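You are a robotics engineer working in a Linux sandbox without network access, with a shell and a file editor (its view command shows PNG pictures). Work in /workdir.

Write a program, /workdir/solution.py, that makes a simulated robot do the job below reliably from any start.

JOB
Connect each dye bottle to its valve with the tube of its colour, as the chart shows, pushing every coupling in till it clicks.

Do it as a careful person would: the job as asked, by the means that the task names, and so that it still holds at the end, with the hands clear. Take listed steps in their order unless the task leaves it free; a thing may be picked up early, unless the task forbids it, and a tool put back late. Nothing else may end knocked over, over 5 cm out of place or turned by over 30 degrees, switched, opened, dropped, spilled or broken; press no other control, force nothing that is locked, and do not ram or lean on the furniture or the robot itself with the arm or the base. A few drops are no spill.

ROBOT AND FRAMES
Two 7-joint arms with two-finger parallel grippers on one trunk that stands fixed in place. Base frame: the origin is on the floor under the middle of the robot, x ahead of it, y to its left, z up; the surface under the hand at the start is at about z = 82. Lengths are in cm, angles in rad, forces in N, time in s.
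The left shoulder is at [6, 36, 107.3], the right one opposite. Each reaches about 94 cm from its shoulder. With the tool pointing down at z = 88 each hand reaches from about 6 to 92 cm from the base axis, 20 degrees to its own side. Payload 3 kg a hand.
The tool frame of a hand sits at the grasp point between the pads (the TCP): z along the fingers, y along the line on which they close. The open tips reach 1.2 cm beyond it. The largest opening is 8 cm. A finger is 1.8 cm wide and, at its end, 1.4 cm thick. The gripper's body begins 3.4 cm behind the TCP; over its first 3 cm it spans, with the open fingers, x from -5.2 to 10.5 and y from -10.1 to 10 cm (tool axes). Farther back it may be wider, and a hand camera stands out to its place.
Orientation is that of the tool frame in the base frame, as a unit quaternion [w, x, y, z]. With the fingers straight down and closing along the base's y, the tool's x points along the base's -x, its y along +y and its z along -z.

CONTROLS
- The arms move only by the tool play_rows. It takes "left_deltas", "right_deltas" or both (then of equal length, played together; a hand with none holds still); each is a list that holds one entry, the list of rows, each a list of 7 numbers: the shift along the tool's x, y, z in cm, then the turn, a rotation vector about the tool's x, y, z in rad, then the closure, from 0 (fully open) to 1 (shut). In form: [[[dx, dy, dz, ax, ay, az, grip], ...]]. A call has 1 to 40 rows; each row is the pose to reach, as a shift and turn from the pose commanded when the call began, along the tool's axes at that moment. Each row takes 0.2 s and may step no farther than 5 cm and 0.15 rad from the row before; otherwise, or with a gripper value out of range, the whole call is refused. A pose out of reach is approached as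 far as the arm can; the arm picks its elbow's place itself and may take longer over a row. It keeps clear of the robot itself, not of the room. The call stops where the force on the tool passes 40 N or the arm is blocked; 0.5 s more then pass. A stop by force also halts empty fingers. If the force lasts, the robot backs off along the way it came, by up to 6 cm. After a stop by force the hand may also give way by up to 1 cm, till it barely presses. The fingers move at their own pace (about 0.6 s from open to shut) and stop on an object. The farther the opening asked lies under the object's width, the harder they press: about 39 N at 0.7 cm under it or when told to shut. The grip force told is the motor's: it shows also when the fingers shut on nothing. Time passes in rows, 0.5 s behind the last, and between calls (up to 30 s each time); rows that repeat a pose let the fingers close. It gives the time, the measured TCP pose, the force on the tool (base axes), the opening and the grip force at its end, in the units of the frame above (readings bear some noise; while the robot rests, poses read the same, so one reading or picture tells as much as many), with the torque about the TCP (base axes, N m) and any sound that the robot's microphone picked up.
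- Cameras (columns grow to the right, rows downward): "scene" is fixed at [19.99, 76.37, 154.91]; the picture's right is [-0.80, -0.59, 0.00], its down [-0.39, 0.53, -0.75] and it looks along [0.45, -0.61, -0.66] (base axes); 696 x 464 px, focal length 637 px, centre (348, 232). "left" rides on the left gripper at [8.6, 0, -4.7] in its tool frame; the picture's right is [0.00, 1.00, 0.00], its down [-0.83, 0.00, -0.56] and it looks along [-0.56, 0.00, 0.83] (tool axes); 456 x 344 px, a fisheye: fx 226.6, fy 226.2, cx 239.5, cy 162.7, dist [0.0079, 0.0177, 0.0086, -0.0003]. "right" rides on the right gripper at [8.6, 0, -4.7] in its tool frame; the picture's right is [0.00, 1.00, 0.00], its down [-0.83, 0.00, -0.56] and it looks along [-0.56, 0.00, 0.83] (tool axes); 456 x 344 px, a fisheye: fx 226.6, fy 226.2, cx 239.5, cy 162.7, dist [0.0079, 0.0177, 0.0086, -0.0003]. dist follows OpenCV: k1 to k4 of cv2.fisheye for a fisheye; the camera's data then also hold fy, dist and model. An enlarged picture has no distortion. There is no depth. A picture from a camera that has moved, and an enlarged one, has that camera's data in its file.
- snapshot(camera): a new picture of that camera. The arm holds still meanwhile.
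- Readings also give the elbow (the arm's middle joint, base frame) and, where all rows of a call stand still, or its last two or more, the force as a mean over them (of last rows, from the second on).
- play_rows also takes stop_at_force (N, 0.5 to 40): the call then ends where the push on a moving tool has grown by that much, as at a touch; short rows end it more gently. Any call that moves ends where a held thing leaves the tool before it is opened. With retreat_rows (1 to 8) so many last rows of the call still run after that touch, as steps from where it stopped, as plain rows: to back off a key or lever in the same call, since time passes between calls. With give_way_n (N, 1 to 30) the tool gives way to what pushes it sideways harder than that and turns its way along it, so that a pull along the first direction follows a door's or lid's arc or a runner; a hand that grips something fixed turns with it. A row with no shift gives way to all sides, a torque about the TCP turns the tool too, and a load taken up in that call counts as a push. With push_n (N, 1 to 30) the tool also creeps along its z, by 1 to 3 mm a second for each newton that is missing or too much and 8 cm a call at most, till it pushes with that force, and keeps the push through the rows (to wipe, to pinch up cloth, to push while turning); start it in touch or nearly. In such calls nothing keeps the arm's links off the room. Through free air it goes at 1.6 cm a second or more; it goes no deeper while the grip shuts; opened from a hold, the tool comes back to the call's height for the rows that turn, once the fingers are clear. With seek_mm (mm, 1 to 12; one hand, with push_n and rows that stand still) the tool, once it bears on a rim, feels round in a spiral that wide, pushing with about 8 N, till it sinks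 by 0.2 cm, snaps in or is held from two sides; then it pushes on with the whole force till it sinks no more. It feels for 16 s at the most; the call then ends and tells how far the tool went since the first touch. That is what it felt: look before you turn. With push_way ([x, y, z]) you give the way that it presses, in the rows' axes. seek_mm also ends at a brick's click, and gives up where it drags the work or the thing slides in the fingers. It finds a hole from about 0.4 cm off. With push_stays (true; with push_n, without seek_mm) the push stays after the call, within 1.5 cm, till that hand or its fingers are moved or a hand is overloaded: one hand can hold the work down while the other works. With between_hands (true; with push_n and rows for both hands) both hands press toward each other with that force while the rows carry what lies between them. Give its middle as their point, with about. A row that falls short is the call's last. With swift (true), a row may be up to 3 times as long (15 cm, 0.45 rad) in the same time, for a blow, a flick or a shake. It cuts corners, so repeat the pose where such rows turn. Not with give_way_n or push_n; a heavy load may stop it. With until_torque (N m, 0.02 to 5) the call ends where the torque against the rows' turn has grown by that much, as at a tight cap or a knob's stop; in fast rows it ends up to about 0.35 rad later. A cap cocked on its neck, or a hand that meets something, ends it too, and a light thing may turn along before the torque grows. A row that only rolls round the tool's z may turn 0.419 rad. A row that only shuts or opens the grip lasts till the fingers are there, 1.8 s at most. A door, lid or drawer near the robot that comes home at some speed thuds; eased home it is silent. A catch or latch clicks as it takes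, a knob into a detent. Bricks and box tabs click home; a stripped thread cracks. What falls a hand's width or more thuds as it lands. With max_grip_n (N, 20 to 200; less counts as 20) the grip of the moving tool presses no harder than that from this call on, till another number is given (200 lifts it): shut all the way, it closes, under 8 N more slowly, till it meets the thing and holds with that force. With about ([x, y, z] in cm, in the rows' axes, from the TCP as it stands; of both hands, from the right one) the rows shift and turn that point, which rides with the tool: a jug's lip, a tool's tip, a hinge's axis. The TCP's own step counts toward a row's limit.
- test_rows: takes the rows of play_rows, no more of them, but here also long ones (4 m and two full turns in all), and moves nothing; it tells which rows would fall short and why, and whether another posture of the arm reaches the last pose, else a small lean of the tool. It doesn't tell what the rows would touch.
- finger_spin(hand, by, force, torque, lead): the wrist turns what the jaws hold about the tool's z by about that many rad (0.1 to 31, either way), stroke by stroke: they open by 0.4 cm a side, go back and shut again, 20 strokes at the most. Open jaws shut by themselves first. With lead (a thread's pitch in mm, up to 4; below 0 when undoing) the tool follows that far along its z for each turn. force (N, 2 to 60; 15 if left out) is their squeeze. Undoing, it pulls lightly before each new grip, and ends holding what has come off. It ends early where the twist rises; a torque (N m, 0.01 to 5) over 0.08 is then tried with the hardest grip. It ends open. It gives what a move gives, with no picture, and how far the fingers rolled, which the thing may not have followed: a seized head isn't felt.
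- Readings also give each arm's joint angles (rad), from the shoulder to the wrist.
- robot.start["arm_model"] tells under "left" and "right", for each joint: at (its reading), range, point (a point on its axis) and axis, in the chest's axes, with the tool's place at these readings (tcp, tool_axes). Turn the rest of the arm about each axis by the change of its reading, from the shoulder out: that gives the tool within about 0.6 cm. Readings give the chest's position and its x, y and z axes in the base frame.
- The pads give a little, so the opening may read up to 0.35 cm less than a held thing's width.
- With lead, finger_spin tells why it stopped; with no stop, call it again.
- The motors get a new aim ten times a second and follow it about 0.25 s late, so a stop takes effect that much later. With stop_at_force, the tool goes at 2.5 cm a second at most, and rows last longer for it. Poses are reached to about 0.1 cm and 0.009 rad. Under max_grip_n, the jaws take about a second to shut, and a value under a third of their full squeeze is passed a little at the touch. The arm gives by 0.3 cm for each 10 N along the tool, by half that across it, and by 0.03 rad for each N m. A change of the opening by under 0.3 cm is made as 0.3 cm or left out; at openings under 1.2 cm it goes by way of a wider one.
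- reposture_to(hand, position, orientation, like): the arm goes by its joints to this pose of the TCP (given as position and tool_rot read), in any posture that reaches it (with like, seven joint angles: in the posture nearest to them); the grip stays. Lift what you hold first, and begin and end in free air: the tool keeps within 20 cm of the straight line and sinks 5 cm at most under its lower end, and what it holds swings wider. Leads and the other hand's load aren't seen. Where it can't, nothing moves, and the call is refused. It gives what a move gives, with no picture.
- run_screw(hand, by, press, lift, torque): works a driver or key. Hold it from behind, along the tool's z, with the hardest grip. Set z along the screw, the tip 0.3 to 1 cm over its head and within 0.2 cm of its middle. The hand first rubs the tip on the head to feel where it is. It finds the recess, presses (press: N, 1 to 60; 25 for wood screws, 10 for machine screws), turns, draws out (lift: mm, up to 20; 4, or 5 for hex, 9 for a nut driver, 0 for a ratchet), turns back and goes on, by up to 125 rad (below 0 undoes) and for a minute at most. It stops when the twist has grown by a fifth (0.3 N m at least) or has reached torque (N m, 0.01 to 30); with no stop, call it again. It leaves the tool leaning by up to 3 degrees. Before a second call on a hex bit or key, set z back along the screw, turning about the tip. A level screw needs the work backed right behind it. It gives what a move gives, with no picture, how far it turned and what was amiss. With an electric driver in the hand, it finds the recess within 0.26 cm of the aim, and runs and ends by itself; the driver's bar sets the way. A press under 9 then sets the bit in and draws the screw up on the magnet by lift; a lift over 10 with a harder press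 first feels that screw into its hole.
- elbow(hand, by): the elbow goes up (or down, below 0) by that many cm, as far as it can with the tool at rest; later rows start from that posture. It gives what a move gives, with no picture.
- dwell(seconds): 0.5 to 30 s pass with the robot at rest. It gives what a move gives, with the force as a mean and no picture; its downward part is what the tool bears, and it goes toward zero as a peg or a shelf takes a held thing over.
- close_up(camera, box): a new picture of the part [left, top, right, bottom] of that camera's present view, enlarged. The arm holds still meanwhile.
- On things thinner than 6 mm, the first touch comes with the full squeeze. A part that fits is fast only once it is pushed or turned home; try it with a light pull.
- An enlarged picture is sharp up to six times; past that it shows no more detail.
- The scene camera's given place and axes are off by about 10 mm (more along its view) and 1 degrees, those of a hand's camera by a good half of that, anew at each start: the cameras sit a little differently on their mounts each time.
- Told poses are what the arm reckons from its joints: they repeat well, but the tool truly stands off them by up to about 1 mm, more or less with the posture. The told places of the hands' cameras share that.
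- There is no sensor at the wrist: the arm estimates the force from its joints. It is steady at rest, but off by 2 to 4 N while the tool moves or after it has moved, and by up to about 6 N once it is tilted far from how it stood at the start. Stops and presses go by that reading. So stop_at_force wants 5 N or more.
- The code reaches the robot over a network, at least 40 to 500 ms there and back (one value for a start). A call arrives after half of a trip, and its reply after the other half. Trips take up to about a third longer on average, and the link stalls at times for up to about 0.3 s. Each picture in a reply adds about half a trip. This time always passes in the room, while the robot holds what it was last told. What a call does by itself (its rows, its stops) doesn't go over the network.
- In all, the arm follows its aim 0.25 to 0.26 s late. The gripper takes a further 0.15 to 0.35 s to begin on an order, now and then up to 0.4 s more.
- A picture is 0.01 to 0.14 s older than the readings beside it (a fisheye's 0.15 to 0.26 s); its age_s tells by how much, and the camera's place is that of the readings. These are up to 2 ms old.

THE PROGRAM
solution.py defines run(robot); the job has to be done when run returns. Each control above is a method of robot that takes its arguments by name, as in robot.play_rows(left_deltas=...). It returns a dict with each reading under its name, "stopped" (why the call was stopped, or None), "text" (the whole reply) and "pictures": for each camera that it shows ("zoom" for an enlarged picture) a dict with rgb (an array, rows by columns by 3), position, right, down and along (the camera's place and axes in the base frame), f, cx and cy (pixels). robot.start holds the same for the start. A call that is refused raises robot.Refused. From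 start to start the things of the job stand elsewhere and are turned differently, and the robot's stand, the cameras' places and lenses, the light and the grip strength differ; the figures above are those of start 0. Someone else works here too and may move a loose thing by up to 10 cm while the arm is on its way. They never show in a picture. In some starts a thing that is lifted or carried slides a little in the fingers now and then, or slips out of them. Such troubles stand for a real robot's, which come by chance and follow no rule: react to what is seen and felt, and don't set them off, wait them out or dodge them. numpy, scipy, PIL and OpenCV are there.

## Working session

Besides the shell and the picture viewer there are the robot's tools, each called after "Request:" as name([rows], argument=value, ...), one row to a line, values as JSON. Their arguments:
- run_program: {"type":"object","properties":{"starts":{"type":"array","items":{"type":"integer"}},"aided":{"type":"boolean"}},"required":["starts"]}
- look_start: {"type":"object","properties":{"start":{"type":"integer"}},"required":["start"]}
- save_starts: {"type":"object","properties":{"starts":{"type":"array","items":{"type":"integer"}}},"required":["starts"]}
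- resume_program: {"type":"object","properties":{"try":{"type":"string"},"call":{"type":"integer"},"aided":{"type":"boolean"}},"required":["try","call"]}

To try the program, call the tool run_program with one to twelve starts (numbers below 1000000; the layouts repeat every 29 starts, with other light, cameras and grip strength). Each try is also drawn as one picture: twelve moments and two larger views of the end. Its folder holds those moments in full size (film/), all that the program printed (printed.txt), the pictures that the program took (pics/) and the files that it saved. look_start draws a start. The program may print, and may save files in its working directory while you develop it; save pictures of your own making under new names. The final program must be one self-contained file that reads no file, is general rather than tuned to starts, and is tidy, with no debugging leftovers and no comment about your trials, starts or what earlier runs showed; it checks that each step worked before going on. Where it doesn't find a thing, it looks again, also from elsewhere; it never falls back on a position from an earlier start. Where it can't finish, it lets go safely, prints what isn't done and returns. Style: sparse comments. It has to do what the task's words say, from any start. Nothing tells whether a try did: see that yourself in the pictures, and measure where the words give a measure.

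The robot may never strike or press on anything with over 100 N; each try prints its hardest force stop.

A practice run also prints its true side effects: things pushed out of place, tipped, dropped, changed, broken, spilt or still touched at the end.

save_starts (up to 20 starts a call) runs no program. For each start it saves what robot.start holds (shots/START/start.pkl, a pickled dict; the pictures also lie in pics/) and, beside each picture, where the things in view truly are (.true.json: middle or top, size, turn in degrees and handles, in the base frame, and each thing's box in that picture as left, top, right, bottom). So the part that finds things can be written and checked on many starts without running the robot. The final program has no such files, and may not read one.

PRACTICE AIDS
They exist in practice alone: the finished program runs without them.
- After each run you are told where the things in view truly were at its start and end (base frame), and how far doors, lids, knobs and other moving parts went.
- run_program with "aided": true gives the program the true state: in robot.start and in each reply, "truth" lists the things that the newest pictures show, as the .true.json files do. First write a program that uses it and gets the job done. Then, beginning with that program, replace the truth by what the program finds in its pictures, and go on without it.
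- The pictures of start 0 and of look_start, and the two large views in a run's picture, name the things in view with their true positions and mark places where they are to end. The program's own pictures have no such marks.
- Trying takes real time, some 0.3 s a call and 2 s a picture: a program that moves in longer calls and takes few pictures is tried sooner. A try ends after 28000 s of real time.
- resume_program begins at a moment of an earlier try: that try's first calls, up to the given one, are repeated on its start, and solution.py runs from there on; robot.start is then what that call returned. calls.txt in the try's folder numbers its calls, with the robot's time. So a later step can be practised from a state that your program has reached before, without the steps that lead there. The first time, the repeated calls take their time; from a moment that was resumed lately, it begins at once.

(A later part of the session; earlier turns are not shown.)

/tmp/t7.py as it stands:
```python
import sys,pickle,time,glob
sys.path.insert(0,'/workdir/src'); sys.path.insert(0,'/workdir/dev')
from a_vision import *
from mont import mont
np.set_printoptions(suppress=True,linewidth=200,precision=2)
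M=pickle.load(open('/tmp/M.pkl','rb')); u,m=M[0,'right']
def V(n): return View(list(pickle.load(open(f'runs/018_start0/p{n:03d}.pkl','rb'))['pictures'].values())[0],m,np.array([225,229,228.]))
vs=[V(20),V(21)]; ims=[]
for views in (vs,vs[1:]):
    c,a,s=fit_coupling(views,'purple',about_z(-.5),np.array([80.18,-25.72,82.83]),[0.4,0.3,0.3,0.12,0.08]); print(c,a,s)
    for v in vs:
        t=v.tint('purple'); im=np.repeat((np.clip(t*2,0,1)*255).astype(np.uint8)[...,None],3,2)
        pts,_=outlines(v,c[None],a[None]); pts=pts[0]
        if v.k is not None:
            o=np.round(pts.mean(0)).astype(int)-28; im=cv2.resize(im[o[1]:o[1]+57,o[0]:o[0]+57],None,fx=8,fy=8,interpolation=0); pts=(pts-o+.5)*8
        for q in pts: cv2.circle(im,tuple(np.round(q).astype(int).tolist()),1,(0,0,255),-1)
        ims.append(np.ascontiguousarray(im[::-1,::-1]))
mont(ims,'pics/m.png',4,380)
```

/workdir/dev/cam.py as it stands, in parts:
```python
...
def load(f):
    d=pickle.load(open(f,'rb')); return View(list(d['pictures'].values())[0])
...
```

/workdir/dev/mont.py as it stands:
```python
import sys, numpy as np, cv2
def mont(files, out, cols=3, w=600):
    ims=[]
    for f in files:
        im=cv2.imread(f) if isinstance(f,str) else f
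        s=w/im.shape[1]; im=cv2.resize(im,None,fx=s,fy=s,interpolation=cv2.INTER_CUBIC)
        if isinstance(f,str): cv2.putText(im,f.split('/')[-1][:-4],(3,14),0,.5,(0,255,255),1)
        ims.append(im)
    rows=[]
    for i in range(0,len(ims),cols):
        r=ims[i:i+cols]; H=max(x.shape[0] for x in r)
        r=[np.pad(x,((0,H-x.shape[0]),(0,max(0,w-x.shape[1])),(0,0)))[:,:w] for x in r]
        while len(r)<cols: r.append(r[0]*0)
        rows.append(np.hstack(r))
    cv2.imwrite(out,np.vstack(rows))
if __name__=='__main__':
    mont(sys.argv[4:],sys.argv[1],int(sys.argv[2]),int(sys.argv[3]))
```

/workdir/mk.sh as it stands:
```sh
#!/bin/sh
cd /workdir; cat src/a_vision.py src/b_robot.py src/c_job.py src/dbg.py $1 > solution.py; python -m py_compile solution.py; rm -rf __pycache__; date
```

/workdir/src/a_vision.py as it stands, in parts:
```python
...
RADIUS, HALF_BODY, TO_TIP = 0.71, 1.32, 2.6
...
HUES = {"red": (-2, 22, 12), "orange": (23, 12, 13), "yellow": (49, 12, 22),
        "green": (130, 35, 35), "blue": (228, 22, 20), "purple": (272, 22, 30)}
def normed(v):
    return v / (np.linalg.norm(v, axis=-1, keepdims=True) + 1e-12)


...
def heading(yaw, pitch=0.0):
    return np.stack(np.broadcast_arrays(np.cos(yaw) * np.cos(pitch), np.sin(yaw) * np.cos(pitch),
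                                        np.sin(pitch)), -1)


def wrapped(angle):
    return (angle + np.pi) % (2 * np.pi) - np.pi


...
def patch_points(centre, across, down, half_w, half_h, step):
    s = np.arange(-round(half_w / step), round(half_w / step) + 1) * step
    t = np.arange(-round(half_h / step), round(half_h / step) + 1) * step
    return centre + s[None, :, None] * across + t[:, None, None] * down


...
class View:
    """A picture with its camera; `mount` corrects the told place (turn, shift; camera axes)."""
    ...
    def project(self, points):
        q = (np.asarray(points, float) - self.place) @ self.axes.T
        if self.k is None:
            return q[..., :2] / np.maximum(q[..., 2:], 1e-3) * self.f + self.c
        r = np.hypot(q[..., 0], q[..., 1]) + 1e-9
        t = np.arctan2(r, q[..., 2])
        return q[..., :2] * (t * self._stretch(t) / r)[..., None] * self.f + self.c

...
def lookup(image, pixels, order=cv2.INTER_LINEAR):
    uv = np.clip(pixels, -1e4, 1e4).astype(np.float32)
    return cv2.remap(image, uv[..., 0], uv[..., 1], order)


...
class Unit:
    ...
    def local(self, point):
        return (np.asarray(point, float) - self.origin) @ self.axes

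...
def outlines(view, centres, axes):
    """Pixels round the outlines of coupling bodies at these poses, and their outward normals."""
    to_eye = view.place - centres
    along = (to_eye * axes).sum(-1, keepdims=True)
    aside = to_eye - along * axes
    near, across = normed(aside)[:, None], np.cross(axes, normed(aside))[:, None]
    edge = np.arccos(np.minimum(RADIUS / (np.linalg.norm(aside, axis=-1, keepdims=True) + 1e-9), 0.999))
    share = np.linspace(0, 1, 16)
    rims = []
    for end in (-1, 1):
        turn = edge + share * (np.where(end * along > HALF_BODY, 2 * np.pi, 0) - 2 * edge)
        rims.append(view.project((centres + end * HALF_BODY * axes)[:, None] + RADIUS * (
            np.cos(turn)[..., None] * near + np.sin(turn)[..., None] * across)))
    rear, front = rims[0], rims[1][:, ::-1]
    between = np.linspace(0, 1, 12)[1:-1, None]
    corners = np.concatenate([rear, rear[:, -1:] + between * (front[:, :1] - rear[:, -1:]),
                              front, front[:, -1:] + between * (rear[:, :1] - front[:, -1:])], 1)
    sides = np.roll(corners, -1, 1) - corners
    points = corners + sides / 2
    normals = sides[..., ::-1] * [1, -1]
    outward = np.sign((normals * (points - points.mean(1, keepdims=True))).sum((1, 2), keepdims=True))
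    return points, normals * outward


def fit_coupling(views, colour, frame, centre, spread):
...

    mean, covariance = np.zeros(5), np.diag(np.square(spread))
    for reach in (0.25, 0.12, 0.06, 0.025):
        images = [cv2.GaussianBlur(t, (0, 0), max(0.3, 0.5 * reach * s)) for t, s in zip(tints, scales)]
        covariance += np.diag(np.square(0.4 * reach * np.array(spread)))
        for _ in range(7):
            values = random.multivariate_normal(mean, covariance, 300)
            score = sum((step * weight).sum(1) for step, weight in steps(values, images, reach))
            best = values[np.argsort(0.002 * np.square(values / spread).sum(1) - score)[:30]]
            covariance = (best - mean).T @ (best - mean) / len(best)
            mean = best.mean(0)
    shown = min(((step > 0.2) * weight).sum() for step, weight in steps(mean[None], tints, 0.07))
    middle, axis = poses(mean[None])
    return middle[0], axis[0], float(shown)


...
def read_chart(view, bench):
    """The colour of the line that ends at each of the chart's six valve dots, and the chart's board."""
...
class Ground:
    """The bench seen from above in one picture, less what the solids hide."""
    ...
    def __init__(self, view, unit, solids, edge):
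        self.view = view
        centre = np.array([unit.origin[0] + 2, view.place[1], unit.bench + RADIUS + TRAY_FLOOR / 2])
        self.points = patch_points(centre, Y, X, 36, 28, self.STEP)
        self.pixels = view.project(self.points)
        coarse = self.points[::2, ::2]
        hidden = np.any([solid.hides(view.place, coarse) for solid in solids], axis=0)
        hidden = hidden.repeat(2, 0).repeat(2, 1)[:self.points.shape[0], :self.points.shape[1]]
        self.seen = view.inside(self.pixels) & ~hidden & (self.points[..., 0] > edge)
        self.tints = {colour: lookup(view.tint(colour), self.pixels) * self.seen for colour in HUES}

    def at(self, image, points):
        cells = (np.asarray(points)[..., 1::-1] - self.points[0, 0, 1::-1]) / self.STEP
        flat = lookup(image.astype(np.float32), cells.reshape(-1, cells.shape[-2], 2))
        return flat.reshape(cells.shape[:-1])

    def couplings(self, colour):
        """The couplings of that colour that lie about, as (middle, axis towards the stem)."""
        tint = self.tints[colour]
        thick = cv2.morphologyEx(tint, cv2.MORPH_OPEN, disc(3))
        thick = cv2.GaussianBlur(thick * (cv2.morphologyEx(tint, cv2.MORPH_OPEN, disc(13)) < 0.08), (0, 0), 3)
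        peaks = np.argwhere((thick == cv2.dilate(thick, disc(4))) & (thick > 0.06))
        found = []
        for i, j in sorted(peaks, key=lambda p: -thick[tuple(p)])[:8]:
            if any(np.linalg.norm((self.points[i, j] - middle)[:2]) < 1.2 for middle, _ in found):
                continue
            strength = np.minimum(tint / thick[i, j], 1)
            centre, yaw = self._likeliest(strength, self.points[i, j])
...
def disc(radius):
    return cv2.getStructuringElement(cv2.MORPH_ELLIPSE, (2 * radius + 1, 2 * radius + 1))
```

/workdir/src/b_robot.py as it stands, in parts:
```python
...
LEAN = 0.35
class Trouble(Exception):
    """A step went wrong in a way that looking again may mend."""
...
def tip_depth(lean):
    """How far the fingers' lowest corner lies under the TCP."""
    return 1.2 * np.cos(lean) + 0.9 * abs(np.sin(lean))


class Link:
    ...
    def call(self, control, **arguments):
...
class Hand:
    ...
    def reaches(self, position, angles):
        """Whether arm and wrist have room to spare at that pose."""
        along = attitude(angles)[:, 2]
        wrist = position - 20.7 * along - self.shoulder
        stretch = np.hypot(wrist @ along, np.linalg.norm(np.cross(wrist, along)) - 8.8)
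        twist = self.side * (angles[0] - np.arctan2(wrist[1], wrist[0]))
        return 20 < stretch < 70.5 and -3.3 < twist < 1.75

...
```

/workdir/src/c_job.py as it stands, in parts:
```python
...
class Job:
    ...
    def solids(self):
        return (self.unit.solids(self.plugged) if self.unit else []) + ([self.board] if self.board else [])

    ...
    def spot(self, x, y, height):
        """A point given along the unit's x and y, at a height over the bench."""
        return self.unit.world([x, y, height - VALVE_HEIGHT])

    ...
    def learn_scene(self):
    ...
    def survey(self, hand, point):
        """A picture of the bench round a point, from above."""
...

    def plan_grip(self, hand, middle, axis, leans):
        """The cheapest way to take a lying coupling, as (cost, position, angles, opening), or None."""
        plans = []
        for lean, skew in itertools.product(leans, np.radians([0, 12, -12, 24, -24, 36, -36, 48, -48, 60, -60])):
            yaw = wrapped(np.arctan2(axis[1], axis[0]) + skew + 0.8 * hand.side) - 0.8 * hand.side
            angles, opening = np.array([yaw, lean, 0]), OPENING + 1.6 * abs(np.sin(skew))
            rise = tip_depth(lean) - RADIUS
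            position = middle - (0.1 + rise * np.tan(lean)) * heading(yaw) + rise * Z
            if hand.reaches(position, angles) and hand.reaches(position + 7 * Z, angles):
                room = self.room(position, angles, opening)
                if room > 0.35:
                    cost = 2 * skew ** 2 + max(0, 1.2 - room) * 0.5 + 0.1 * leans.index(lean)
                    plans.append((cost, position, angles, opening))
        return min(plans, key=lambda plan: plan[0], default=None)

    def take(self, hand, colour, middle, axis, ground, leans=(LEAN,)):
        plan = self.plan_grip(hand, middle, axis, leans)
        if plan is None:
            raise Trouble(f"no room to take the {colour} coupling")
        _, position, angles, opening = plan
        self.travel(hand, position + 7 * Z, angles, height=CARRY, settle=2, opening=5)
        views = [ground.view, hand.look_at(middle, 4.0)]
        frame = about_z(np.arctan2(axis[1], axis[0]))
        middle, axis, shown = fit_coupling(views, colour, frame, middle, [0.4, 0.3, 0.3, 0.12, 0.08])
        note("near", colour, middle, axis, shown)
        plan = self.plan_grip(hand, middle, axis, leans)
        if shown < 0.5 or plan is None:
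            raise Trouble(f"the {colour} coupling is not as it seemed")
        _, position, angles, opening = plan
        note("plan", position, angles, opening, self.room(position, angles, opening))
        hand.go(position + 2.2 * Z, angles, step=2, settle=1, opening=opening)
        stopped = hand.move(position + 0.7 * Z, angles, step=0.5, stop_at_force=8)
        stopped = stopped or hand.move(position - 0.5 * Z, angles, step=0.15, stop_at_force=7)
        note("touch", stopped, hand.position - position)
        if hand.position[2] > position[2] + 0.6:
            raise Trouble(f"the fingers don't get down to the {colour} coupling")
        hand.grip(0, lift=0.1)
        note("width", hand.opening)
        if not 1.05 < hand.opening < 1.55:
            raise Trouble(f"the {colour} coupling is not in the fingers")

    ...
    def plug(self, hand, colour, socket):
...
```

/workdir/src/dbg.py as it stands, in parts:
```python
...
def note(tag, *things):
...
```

View /workdir/pics/m.png

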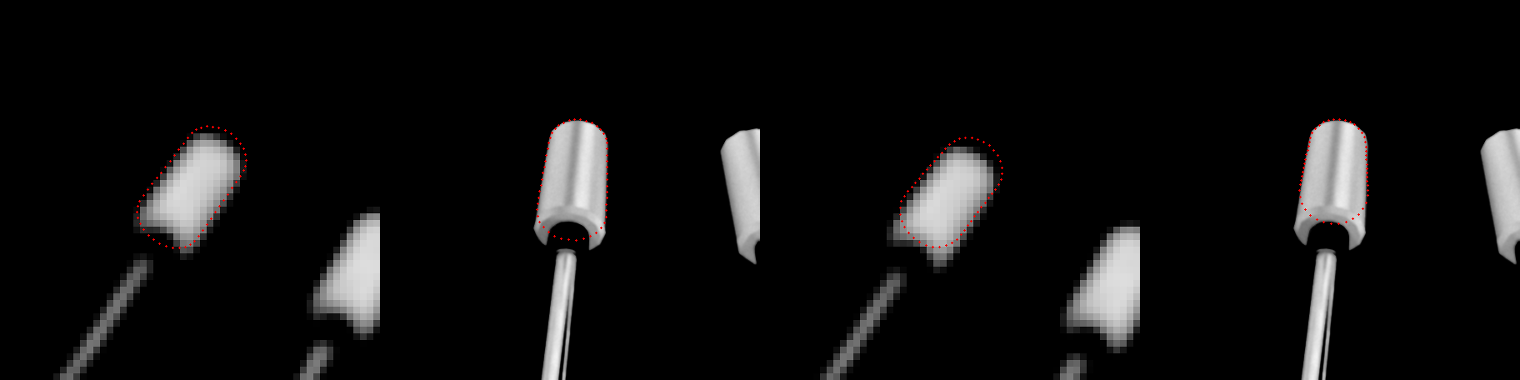

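```bash
cd /workdir; python - <<'EOF'
s=open('src/a_vision.py').read()
s=s.replace('''    rims = []
    for end in (-1, 1):
        turn = edge + share * (np.where(end * along > HALF_BODY, 2 * np.pi, 0) - 2 * edge)
        rims.append(view.project((centres + end * HALF_BODY * axes)[:, None] + RADIUS * (
            np.cos(turn)[..., None] * near + np.sin(turn)[..., None] * across)))
    rear, front = rims[0], rims[1][:, ::-1]
''','''    turns = {end: edge + share * (np.where(end * along > HALF_BODY, 2 * np.pi, 0) - 2 * edge) for end in (-1, 1)}
    rear, front = (view.project((centres + end * HALF_BODY * axes)[:, None] + RADIUS * (
        np.cos(turn)[..., None] * near + np.sin(turn)[..., None] * across)) for end, turn in turns.items())
    front = front[:, ::-1]
''')
s=s.replace('''    return points, normals * outward
''','''    behind_ferrule = np.abs((turns[-1][:, 1:] + turns[-1][:, :-1]) / 2 - np.pi) < 0.6
    normals[:, :len(share) - 1][behind_ferrule] = 0
    return points, normals * outward
''')
s=s.replace("0.002 * np.square(values / spread)","0.004 * np.square(values / spread)")
s=s.replace('''        self.tints = {colour: lookup(view.tint(colour), self.pixels) * self.seen for colour in HUES}
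''','''        self.tints = {colour: lookup(view.tint(colour), self.pixels) * self.seen for colour in HUES}
        pale = (lookup(view.image.min(2), self.pixels) > 0.42) | (sum(self.tints.values()) > 0.05)
        self.tray = cv2.morphologyEx(cv2.morphologyEx((pale & self.seen).astype(np.uint8), cv2.MORPH_CLOSE, disc(2)),
                                     cv2.MORPH_OPEN, disc(14))
        bare = cv2.morphologyEx((self.seen & ~pale).astype(np.uint8), cv2.MORPH_OPEN, disc(3))
        self.rim = cv2.dilate(self.tray, disc(3)) & pale & cv2.dilate(bare, disc(5))

    def clutter(self, colour=None, middle=None, axis=None):
        """Where rims, tubes and couplings are, less the one coupling given with the start of its tube."""
        taken = self.rim > 0
        for name, tint in self.tints.items():
            there = tint > 0.07
            if name == colour:
                offset, way = (self.points - middle)[..., :2], normed(axis[:2])
                there &= np.linalg.norm(offset - np.clip(offset @ way, -3, 1)[..., None] * way, axis=-1) > 1.25
            taken |= there
        return taken.astype(np.float32)
''')
open('src/a_vision.py','w').write(s)

s=open('src/c_job.py').read()
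a=s.index("    def plan_grip"); b=s.index("    def take(")
s=s[:a]+'''    def plan_grip(self, hand, colour, middle, axis, ground, leans):
        """The cheapest way to take a lying coupling, as (cost, position, angles, opening), or None."""
        clutter, plans = ground.clutter(colour, middle, axis), []
        skews = np.radians([0, 12, -12, 24, -24, 36, -36, 48, -48, 60, -60])
        for lean, skew, play in itertools.product(leans, skews, (1.6, 0.8)):
            yaw = wrapped(np.arctan2(axis[1], axis[0]) + skew + 0.8 * hand.side) - 0.8 * hand.side
            span = min(2 * RADIUS + 1.8 * abs(np.sin(skew)), 3.0) / max(np.cos(skew), 0.85)
            angles, opening = np.array([yaw, lean, 0]), span + play
            rise = tip_depth(lean) - RADIUS
            position = middle - (0.1 + rise * np.tan(lean)) * heading(yaw) + rise * Z
            if not (hand.reaches(position, angles) and hand.reaches(position + 7 * Z, angles)):
                continue
            room = self.room(position, angles, opening)
            if room > 0.35:
                swept = patch_points(middle, heading(yaw), heading(yaw + np.pi / 2), 1.2, opening / 2 + 1.5, 0.15)
                cost = (skew ** 2 + 0.5 * max(0, 1.2 - room) + 0.1 * leans.index(lean) + 0.05 * (play < 1)
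                        + 2 * ground.at(clutter, swept).sum() * 0.15 ** 2)
                plans.append((cost, position, angles, opening))
        return min(plans, key=lambda plan: plan[0], default=None)

'''+s[b:]
s=s.replace("self.plan_grip(hand, middle, axis, leans)","self.plan_grip(hand, colour, middle, axis, ground, leans)")
s=s.replace('''        _, position, angles, opening = plan
        note("plan", position''','''        cost, position, angles, opening = plan
        note("plan", cost, position''')
open('src/c_job.py','w').write(s)
EOF
python /tmp/t7.py
cat > /tmp/t8.py <<'EOF'
exec(open('/tmp/t7.py').read().split("vs=[")[0])
ims=[]
for n,h in ((14,'left'),(16,'right'),(20,'right'),(22,'right')):
    u,m=M[0,h]; v=View(list(pickle.load(open(f'runs/018_start0/p{n:03d}.pkl','rb'))['pictures'].values())[0],m)
    cv=View(pickle.load(open(f'runs/018_start0/p013.pkl','rb'))['pictures']['left'],M[0,'left'][1]); cols,board=read_chart(cv,u.bench)
    g=Ground(v,u,u.solids([])+[board],u.origin[0]-18)
    im=np.ascontiguousarray((np.clip(lookup(v.image,g.pixels),0,1.15)*220*(0.4+0.6*g.seen[...,None])).astype(np.uint8)[...,::-1])
    c=g.clutter(); im[(c>0)]=im[c>0]//2+np.array([100,0,100],np.uint8)
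    for col in HUES:
        for p,a in g.couplings(col):
            cell=lambda q:tuple(np.round((q[1::-1]-g.points[0,0,1::-1])/g.STEP).astype(int).tolist())
            cv2.arrowedLine(im,cell(p),cell(p+4*a),(255,255,0),1)
    ims.append(np.ascontiguousarray(im[::-1,::-1]))
mont(ims,'pics/m.png',2,700)
EOF
python /tmp/t8.py
```

```text
[ 79.75 -25.47  83.1 ] [ 0.85 -0.52  0.02] 0.9573122112791543
[ 79.72 -25.46  83.13] [ 0.85 -0.52  0.02] 0.9571940846831727
```

View /workdir/pics/m.png

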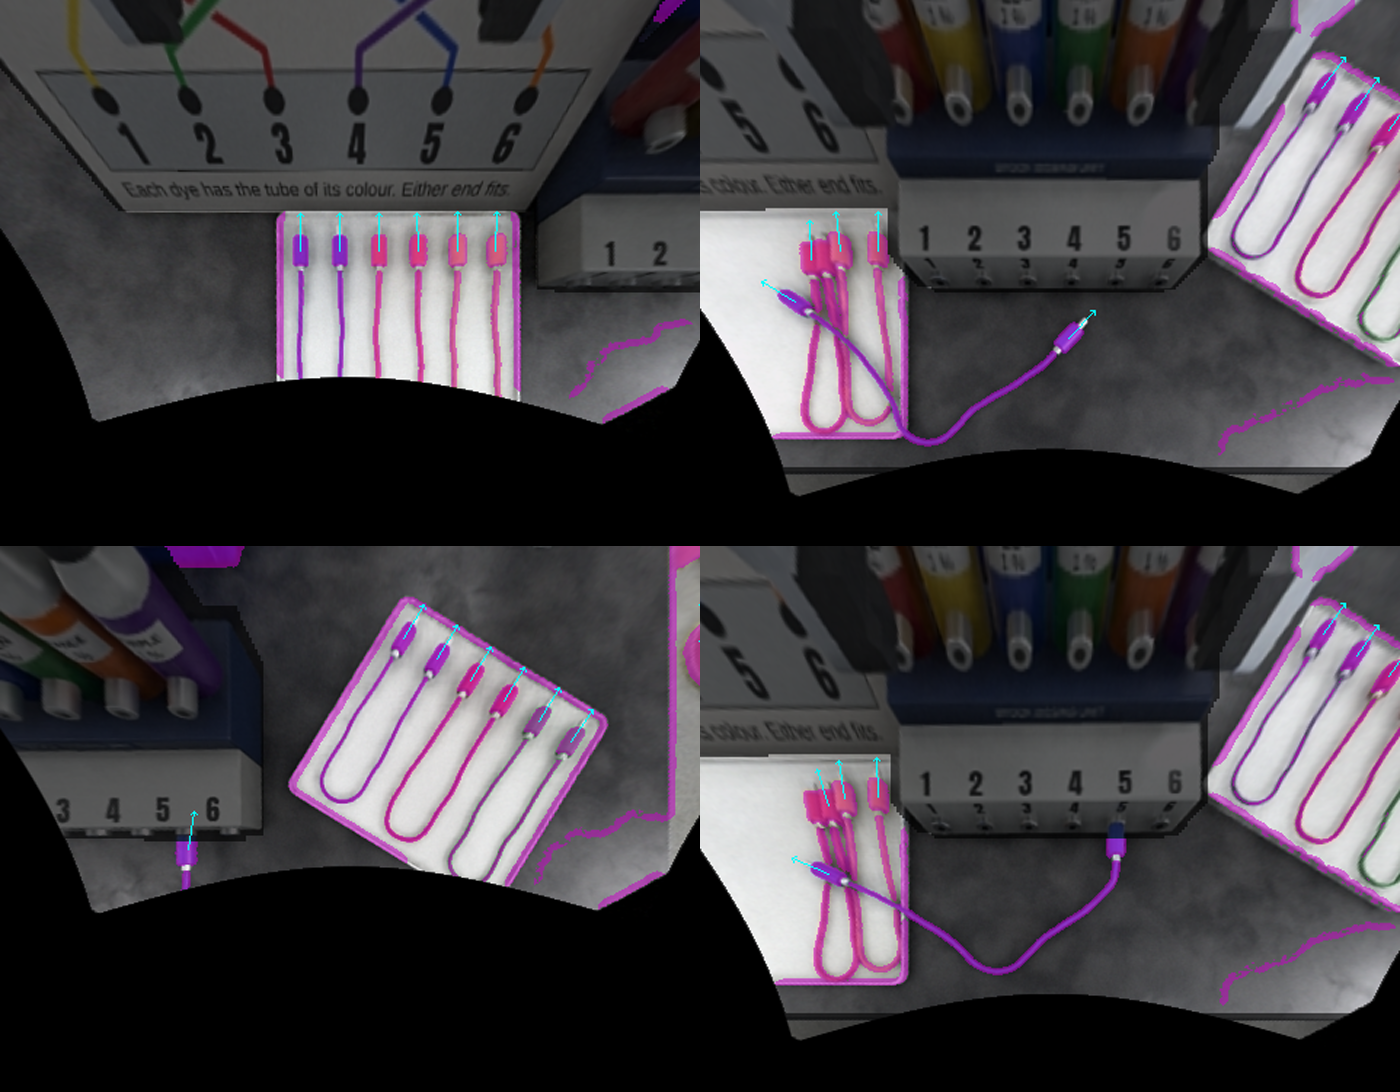

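```bash
cd /workdir; python - <<'EOF'
s=open('src/a_vision.py').read()
a=s.index("        pale = (lookup(view.image.min(2)"); b=s.index("    def clutter(")
s=s[:a]+'''        pale = lookup(view.image.min(2), self.pixels)
        pale = np.where(self.seen & (cv2.dilate(sum(self.tints.values()), disc(2)) < 0.04), pale, 9)
        smooth = cv2.morphologyEx(pale, cv2.MORPH_CLOSE, disc(3))
        self.rim = (pale < 9) & (pale - cv2.erode(smooth, disc(5)) > 0.3)

'''+s[b:]
s=s.replace("taken = self.rim > 0","taken = self.rim.copy()").replace("there = tint > 0.07","there = tint > 0.05")
open('src/a_vision.py','w').write(s)
EOF
python /tmp/t8.py
cat > src/x2.py <<'EOF'


def run(robot):
    j = Job(robot); L, R = j.hands
    j.learn_scene(); note("scene", j.wanted, j.unit.origin, L.mount, R.mount, L.bench, R.bench)
    def fetch(hand, colour, where, leans=(LEAN,)):
        g = j.survey(hand, j.spot(*where, 0)); ends = []
        for m, a in g.couplings(colour):
            p = j.plan_grip(hand, colour, m, a, g, leans); note("seen", colour, m, a, j.unit.local(m), p and p[0])
            if p: ends.append((p[0], m, a))
        if not ends: raise Trouble("none")
        _, m, a = min(ends, key=lambda e: e[0])
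        j.take(hand, colour, m, a, g, leans)
    try:
        fetch(L, "yellow", (3, 20), (LEAN, 0.1)); j.plug(L, "yellow", 0)
        fetch(L, "yellow", (0, 18)); j.plug(L, "yellow", 7)
        fetch(L, "orange", (0, 22)); j.link.call("snapshot", camera="scene"); j.plug(L, "orange", 1)
    except Trouble as t:
        note("TROUBLE", str(t))
    j.survey(L, j.spot(-5, 10, 0)); j.link.call("snapshot", camera="scene")
EOF
./mk.sh src/x2.py
```

```text
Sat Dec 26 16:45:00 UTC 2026
```

View /workdir/pics/m.png

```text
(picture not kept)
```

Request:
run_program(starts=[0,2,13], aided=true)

```text
start 0: the program ran to its end; ended at 105 s after 67 calls; force stops 0; side effects: none; picture: runs/019_start0/film.png
truly, at the start (base frame, cm): red tube middle [65.5, -28.7, 82.8]; red coupling middle [75.4, -32.5, 83.2], turned -122.0 degrees; red coupling middle [73.4, -35.9, 83.2], turned -122.0 degrees; yellow tube middle [53.1, 21.4, 82.8]; yellow coupling middle [63.6, 23.5, 83.2], turned -90.0 degrees; yellow coupling middle [63.6, 19.5, 83.2], turned -90.0 degrees; blue tube middle [53.1, 37.5, 82.8]; blue coupling middle [63.6, 39.5, 83.2], turned -90.0 degrees; blue coupling middle [63.6, 35.5, 83.2], turned -90.0 degrees; green tube middle [61.3, -35.5, 82.8]; green coupling middle [71.3, -39.3, 83.2], turned -122.0 degrees; green coupling middle [69.2, -42.7, 83.2], turned -122.0 degrees; orange tube middle [53.1, 29.4, 82.8]; orange coupling middle [63.6, 31.5, 83.2], turned -90.0 degrees; orange coupling middle [63.6, 27.5, 83.2], turned -90.0 degrees; purple tube middle [69.6, -21.9, 82.8]
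truly, at the end (base frame, cm): red tube middle [65.5, -28.7, 82.8]; red coupling middle [75.4, -32.5, 83.2], turned -122.0 degrees; red coupling middle [73.4, -35.9, 83.2], turned -122.0 degrees; yellow tube middle [48.0, 14.0, 82.9]; yellow coupling middle [58.4, 12.5, 84.6], turned -90.0 degrees; yellow coupling middle [56.5, 18.8, 83.2], turned -56.0 degrees; blue tube middle [53.1, 37.5, 82.8]; blue coupling middle [63.6, 39.5, 83.2], turned -90.0 degrees; blue coupling middle [63.6, 35.5, 83.2], turned -90.0 degrees; green tube middle [61.3, -35.5, 82.8]; green coupling middle [71.3, -39.3, 83.2], turned -122.0 degrees; green coupling middle [69.2, -42.7, 83.2], turned -122.0 degrees; orange tube middle [53.1, 29.6, 82.8]; orange coupling middle [63.6, 31.5, 83.2], turned -90.0 degrees; orange coupling middle [63.6, 27.5, 83.2], turned -90.0 degrees; purple tube middle [69.6, -21.9, 82.8]

start 2: the program ran to its end; ended at 60 s after 43 calls; force stops 0; side effects: none; picture: runs/019_start2/film.png
truly, at the start (base frame, cm): red tube middle [61.1, -38.6, 82.8]; red coupling middle [71.5, -36.0, 83.2], turned -87.0 degrees; red coupling middle [71.6, -40.0, 83.2], turned -87.0 degrees; yellow tube middle [56.5, 11.9, 82.8]; yellow coupling middle [67.1, 13.2, 83.2], turned -94.0 degrees; yellow coupling middle [66.8, 9.2, 83.2], turned -94.0 degrees; blue tube middle [57.5, 27.9, 82.8]; blue coupling middle [68.1, 29.2, 83.2], turned -94.0 degrees; blue coupling middle [67.9, 25.2, 83.2], turned -94.0 degrees; green tube middle [61.5, -46.6, 82.8]; green coupling middle [71.8, -44.0, 83.2], turned -87.0 degrees; green coupling middle [72.0, -48.0, 83.2], turned -87.0 degrees; orange tube middle [57.0, 19.9, 82.8]; orange coupling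 middle [67.6, 21.2, 83.2], turned -94.0 degrees; orange coupling middle [67.3, 17.2, 83.2], turned -94.0 degrees; purple tube middle [60.7, -30.6, 82.8]
truly, at the end (base frame, cm): red tube middle [61.1, -38.6, 82.8]; red coupling middle [71.5, -36.0, 83.2], turned -87.0 degrees; red coupling middle [71.6, -40.0, 83.2], turned -87.0 degrees; yellow tube middle [56.9, 13.1, 82.8]; yellow coupling middle [67.6, 13.4, 83.2], turned -101.0 degrees; yellow coupling middle [66.9, 9.2, 83.2], turned -98.0 degrees; blue tube middle [57.5, 27.9, 82.8]; blue coupling middle [68.1, 29.2, 83.2], turned -94.0 degrees; blue coupling middle [67.9, 25.2, 83.2], turned -94.0 degrees; green tube middle [61.5, -46.6, 82.8]; green coupling middle [71.8, -44.0, 83.2], turned -87.0 degrees; green coupling middle [72.0, -48.0, 83.2], turned -87.0 degrees; orange tube middle [57.0, 19.9, 82.8]; orange coupling middle [67.6, 21.2, 83.2], turned -94.0 degrees; orange coupling middle [67.3, 17.2, 83.2], turned -94.0 degrees; purple tube middle [60.7, -30.6, 82.8]

start 13: the program ran to its end; ended at 122 s after 68 calls; force stops 0; side effects: none; picture: runs/019_start13/film.png
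truly, at the start (base frame, cm): red tube middle [45.7, -21.1, 82.8]; red coupling middle [56.1, -18.8, 83.2], turned -89.0 degrees; red coupling middle [56.2, -22.8, 83.2], turned -89.0 degrees; yellow tube middle [41.9, 31.0, 82.8]; yellow coupling middle [52.5, 32.6, 83.2], turned -93.0 degrees; yellow coupling middle [52.3, 28.6, 83.2], turned -93.0 degrees; blue tube middle [42.7, 47.0, 82.8]; blue coupling middle [53.3, 48.5, 83.2], turned -93.0 degrees; blue coupling middle [53.1, 44.5, 83.2], turned -93.0 degrees; green tube middle [45.8, -29.0, 82.8]; green coupling middle [56.3, -26.8, 83.2], turned -89.0 degrees; green coupling middle [56.3, -30.8, 83.2], turned -89.0 degrees; orange tube middle [42.3, 39.0, 82.8]; orange coupling middle [52.9, 40.5, 83.2], turned -93.0 degrees; orange coupling middle [52.7, 36.6, 83.2], turned -93.0 degrees; purple tube middle [45.5, -13.1, 82.8]
truly, at the end (base frame, cm): red tube middle [45.7, -21.1, 82.8]; red coupling middle [56.1, -18.8, 83.2], turned -89.0 degrees; red coupling middle [56.2, -22.8, 83.2], turned -89.0 degrees; yellow tube middle [43.8, 26.2, 82.9]; yellow coupling middle [53.0, 21.2, 82.8], turned 61.0 degrees; yellow coupling middle [54.5, 25.0, 82.7], turned 73.0 degrees; blue tube middle [44.6, 48.2, 82.8]; blue coupling middle [55.2, 48.4, 83.2], turned -100.0 degrees; blue coupling middle [54.7, 44.3, 83.2], turned -100.0 degrees; green tube middle [45.8, -29.0, 82.8]; green coupling middle [56.3, -26.8, 83.2], turned -89.0 degrees; green coupling middle [56.3, -30.8, 83.2], turned -89.0 degrees; orange tube middle [44.0, 40.3, 82.8]; orange coupling middle [54.6, 40.5, 83.2], turned -101.0 degrees; orange coupling middle [54.0, 36.6, 83.2], turned -99.0 degrees; purple tube middle [45.5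, -13.1, 82.8]
```

```bash
cd /workdir; for r in runs/019_*; do echo $r; grep -v "reply . stopped in row . (.* hand): the force" $r/log.txt | sed 's/stopped in row.*tool got//; s/stopped in row.*measured one//' | cut -c1-170; done
```

```text
runs/019_start0
#29 p13 t39 scene ['yellow', 'green', 'red', 'purple', 'blue', 'orange', 'red', 'yellow', 'blue', 'green', 'orange', 'purple'] [59.22, 1.99, 84.56] [-0.0, -0.0, -0.0, -0.
#31 p14 t41 seen yellow [63.38, 23.48, 83.07] [1.0, 0.03, -0.01] [4.27, 21.46, -1.49] 1.0 TRUE ([63.6, 23.5, 83.2], 0.0, 0)
#31 p14 t41 seen yellow [63.39, 19.49, 83.05] [1.0, -0.02, 0.01] [4.26, 17.48, -1.51] 5.32 TRUE ([63.6, 19.5, 83.2], 0.0, 0)
#34 p15 t45 near yellow [63.21, 23.48, 83.29] [1.0, 0.03, 0.03] 1.0 TRUE ([63.6, 23.5, 83.2], 0.0, 0)
#34 p15 t45 plan 0.96 [62.91, 23.69, 84.01] [-0.6, 0.35, 0.0] 3.72 1.27
#37 p15 t51 touch  [0.02, 0.04, -0.07]
#38 p15 t52 width 1.32
#44 p15 t66 hold [0.07, -0.08, 0.07] [-1.0, 1.3, 18.7]
#45 p16 t66 track [0.1, 0.01, 0.0] 0.24 [0, 1, 2, 3, 4, 5, 6, 8, 9, 10]
#47 p17 t68 gauge yellow [52.85, 12.44, 87.73] [1.0, 0.01, 0.06] 0.88 [0.54, -0.03, -0.74] TRUE ([53.2, 12.4, 87.7], 0.0, -4)
#49 p17 t71 aim [-0.46, 0.02, 0.03] yellow [55.73, 12.55, 85.36] TRUE ([56.5, 12.5, 84.5], 0.0, 0)
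#50 p17 t76    reply l the left tool went since the first touch: [1.33, 0.04, 0.03] heard: snap 
#50 p17 t76 push True [1.43, 0.0, -0.04] yellow [57.65, 12.53, 85.4] TRUE ([58.4, 12.5, 84.6], 0.0, 0)
#58 p18 t89 seen yellow [56.34, 18.7, 83.07] [0.84, 0.54, -0.03] [-2.91, 16.71, -1.49] 1.35 TRUE ([56.5, 18.8, 83.2], 34.0, 2)
#58 p18 t89 seen yellow [49.64, 14.07, 82.9] [-0.99, -0.14, 0.01] [-9.64, 12.11, -1.66] 0.58 TRUE ([56.5, 18.8, 83.2], 34.0, 2)
#62 p19 t96 near yellow [49.55, 14.08, 83.07] [-0.99, -0.16, -0.03] 0.23 TRUE ([56.5, 18.8, 83.2], 34.0, 2)
#62 p19 t96 TROUBLE the yellow coupling is not as it seemed
runs/019_start13
#29 p13 t40 scene ['yellow', 'green', 'red', 'purple', 'blue', 'orange', 'red', 'yellow', 'blue', 'green', 'orange', 'purple'] [49.11, 6.83, 84.71] [0.0, 0.01, -0.0, 0.27
#31 p14 t42 seen yellow [52.33, 32.44, 83.2] [1.0, -0.05, -0.0] [3.26, 25.6, -1.51] 0.05 TRUE ([52.5, 32.6, 83.2], -3.0, 0)
#31 p14 t42 seen yellow [52.17, 28.5, 83.17] [1.0, -0.07, -0.0] [3.09, 21.67, -1.54] 3.9 TRUE ([52.3, 28.6, 83.2], -3.0, 0)
#34 p15 t45 near yellow [52.09, 32.43, 83.49] [1.0, -0.04, 0.0] 1.0 TRUE ([52.5, 32.6, 83.2], -3.0, 0)
#34 p15 t45 plan 0.05 [51.73, 32.44, 84.22] [-0.04, 0.35, 0.0] 2.22 2.46
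#37 p15 t51 touch  [-0.02, 0.07, -0.23]
#38 p15 t53 width 1.28
#44 p15 t68 hold [-0.08, -0.02, -0.04] [1.3, -4.8, 19.4]
#45 p16 t68 track [0.09, -0.02, 0.0] 0.05 [1, 2, 3, 4, 5, 6, 9, 10]
#47 p17 t70 gauge yellow [42.51, 17.18, 87.63] [0.98, -0.03, -0.22] 1.0 [0.33, -0.12, -0.99] TRUE ([43.1, 17.4, 87.8], 0.0, -6)
#49 p17 t73 aim [-0.47, 0.01, 0.01] yellow [45.58, 17.43, 85.62] TRUE ([46.6, 17.5, 85.1], 2.0, -18)
#50 p17 t91    reply l the left tool went since the first touch: [0.11, 0.14, 0.21]
#50 p17 t91 push False [0.53, 0.12, 0.34] yellow [46.58, 17.52, 85.94] TRUE ([47.6, 17.6, 85.5], 2.0, -23)
#56 p17 t103    reply l heard: thud
#57 p18 t103 seen yellow [50.21, 27.51, 83.2] [0.94, 0.35, -0.0] [1.03, 20.69, -1.51] 0.97 TRUE ([50.4, 27.7, 83.2], 200.0, 1)
#57 p18 t103 seen yellow [51.7, 21.07, 83.14] [0.99, -0.13, 0.01] [2.51, 14.25, -1.57] None TRUE ([52.0, 21.1, 82.9], 174.0, -6)
#60 p19 t106 near yellow [50.03, 27.48, 83.49] [0.93, 0.36, 0.01] 0.98 TRUE ([50.4, 27.7, 83.2], 200.0, 1)
#60 p19 t106 plan 0.82 [49.68, 27.57, 84.22] [-0.26, 0.35, 0.0] 4.52 1.4
#63 p19 t112 touch  [-0.0, -0.0, -0.23]
#64 p19 t118 width 1.64
#64 p19 t118 TROUBLE the yellow coupling is not in the fingers
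#66 p19 t122    reply l heard: thud
runs/019_start2
#29 p13 t42 scene ['yellow', 'green', 'red', 'purple', 'blue', 'orange', 'red', 'yellow', 'blue', 'green', 'orange', 'purple'] [65.76, -8.68, 84.63] [0.0, 0.0, 0.0, -0.2,
#31 p14 t44 seen yellow [66.71, 13.15, 83.15] [1.0, -0.07, -0.02] [1.21, 21.82, -1.48] 0.11 TRUE ([67.1, 13.2, 83.2], -4.0, 0)
#31 p14 t44 seen yellow [66.49, 9.2, 83.14] [0.99, -0.1, -0.0] [0.94, 17.87, -1.49] 4.01 TRUE ([66.8, 9.2, 83.2], -4.0, 0)
#34 p15 t48 near yellow [66.71, 13.35, 83.29] [1.0, -0.06, 0.03] 0.98 TRUE ([67.1, 13.2, 83.2], -4.0, 0)
#34 p15 t48 plan 0.25 [66.35, 13.44, 84.02] [-0.27, 0.35, 0.0] 2.63 1.48
#37 p15 t53 touch  [-0.01, -0.02, -0.08]
#38 p15 t55 width 1.33
#39 p15 t57    reply l 
#39 p15 t57 TROUBLE the left hand was stopped: 
```

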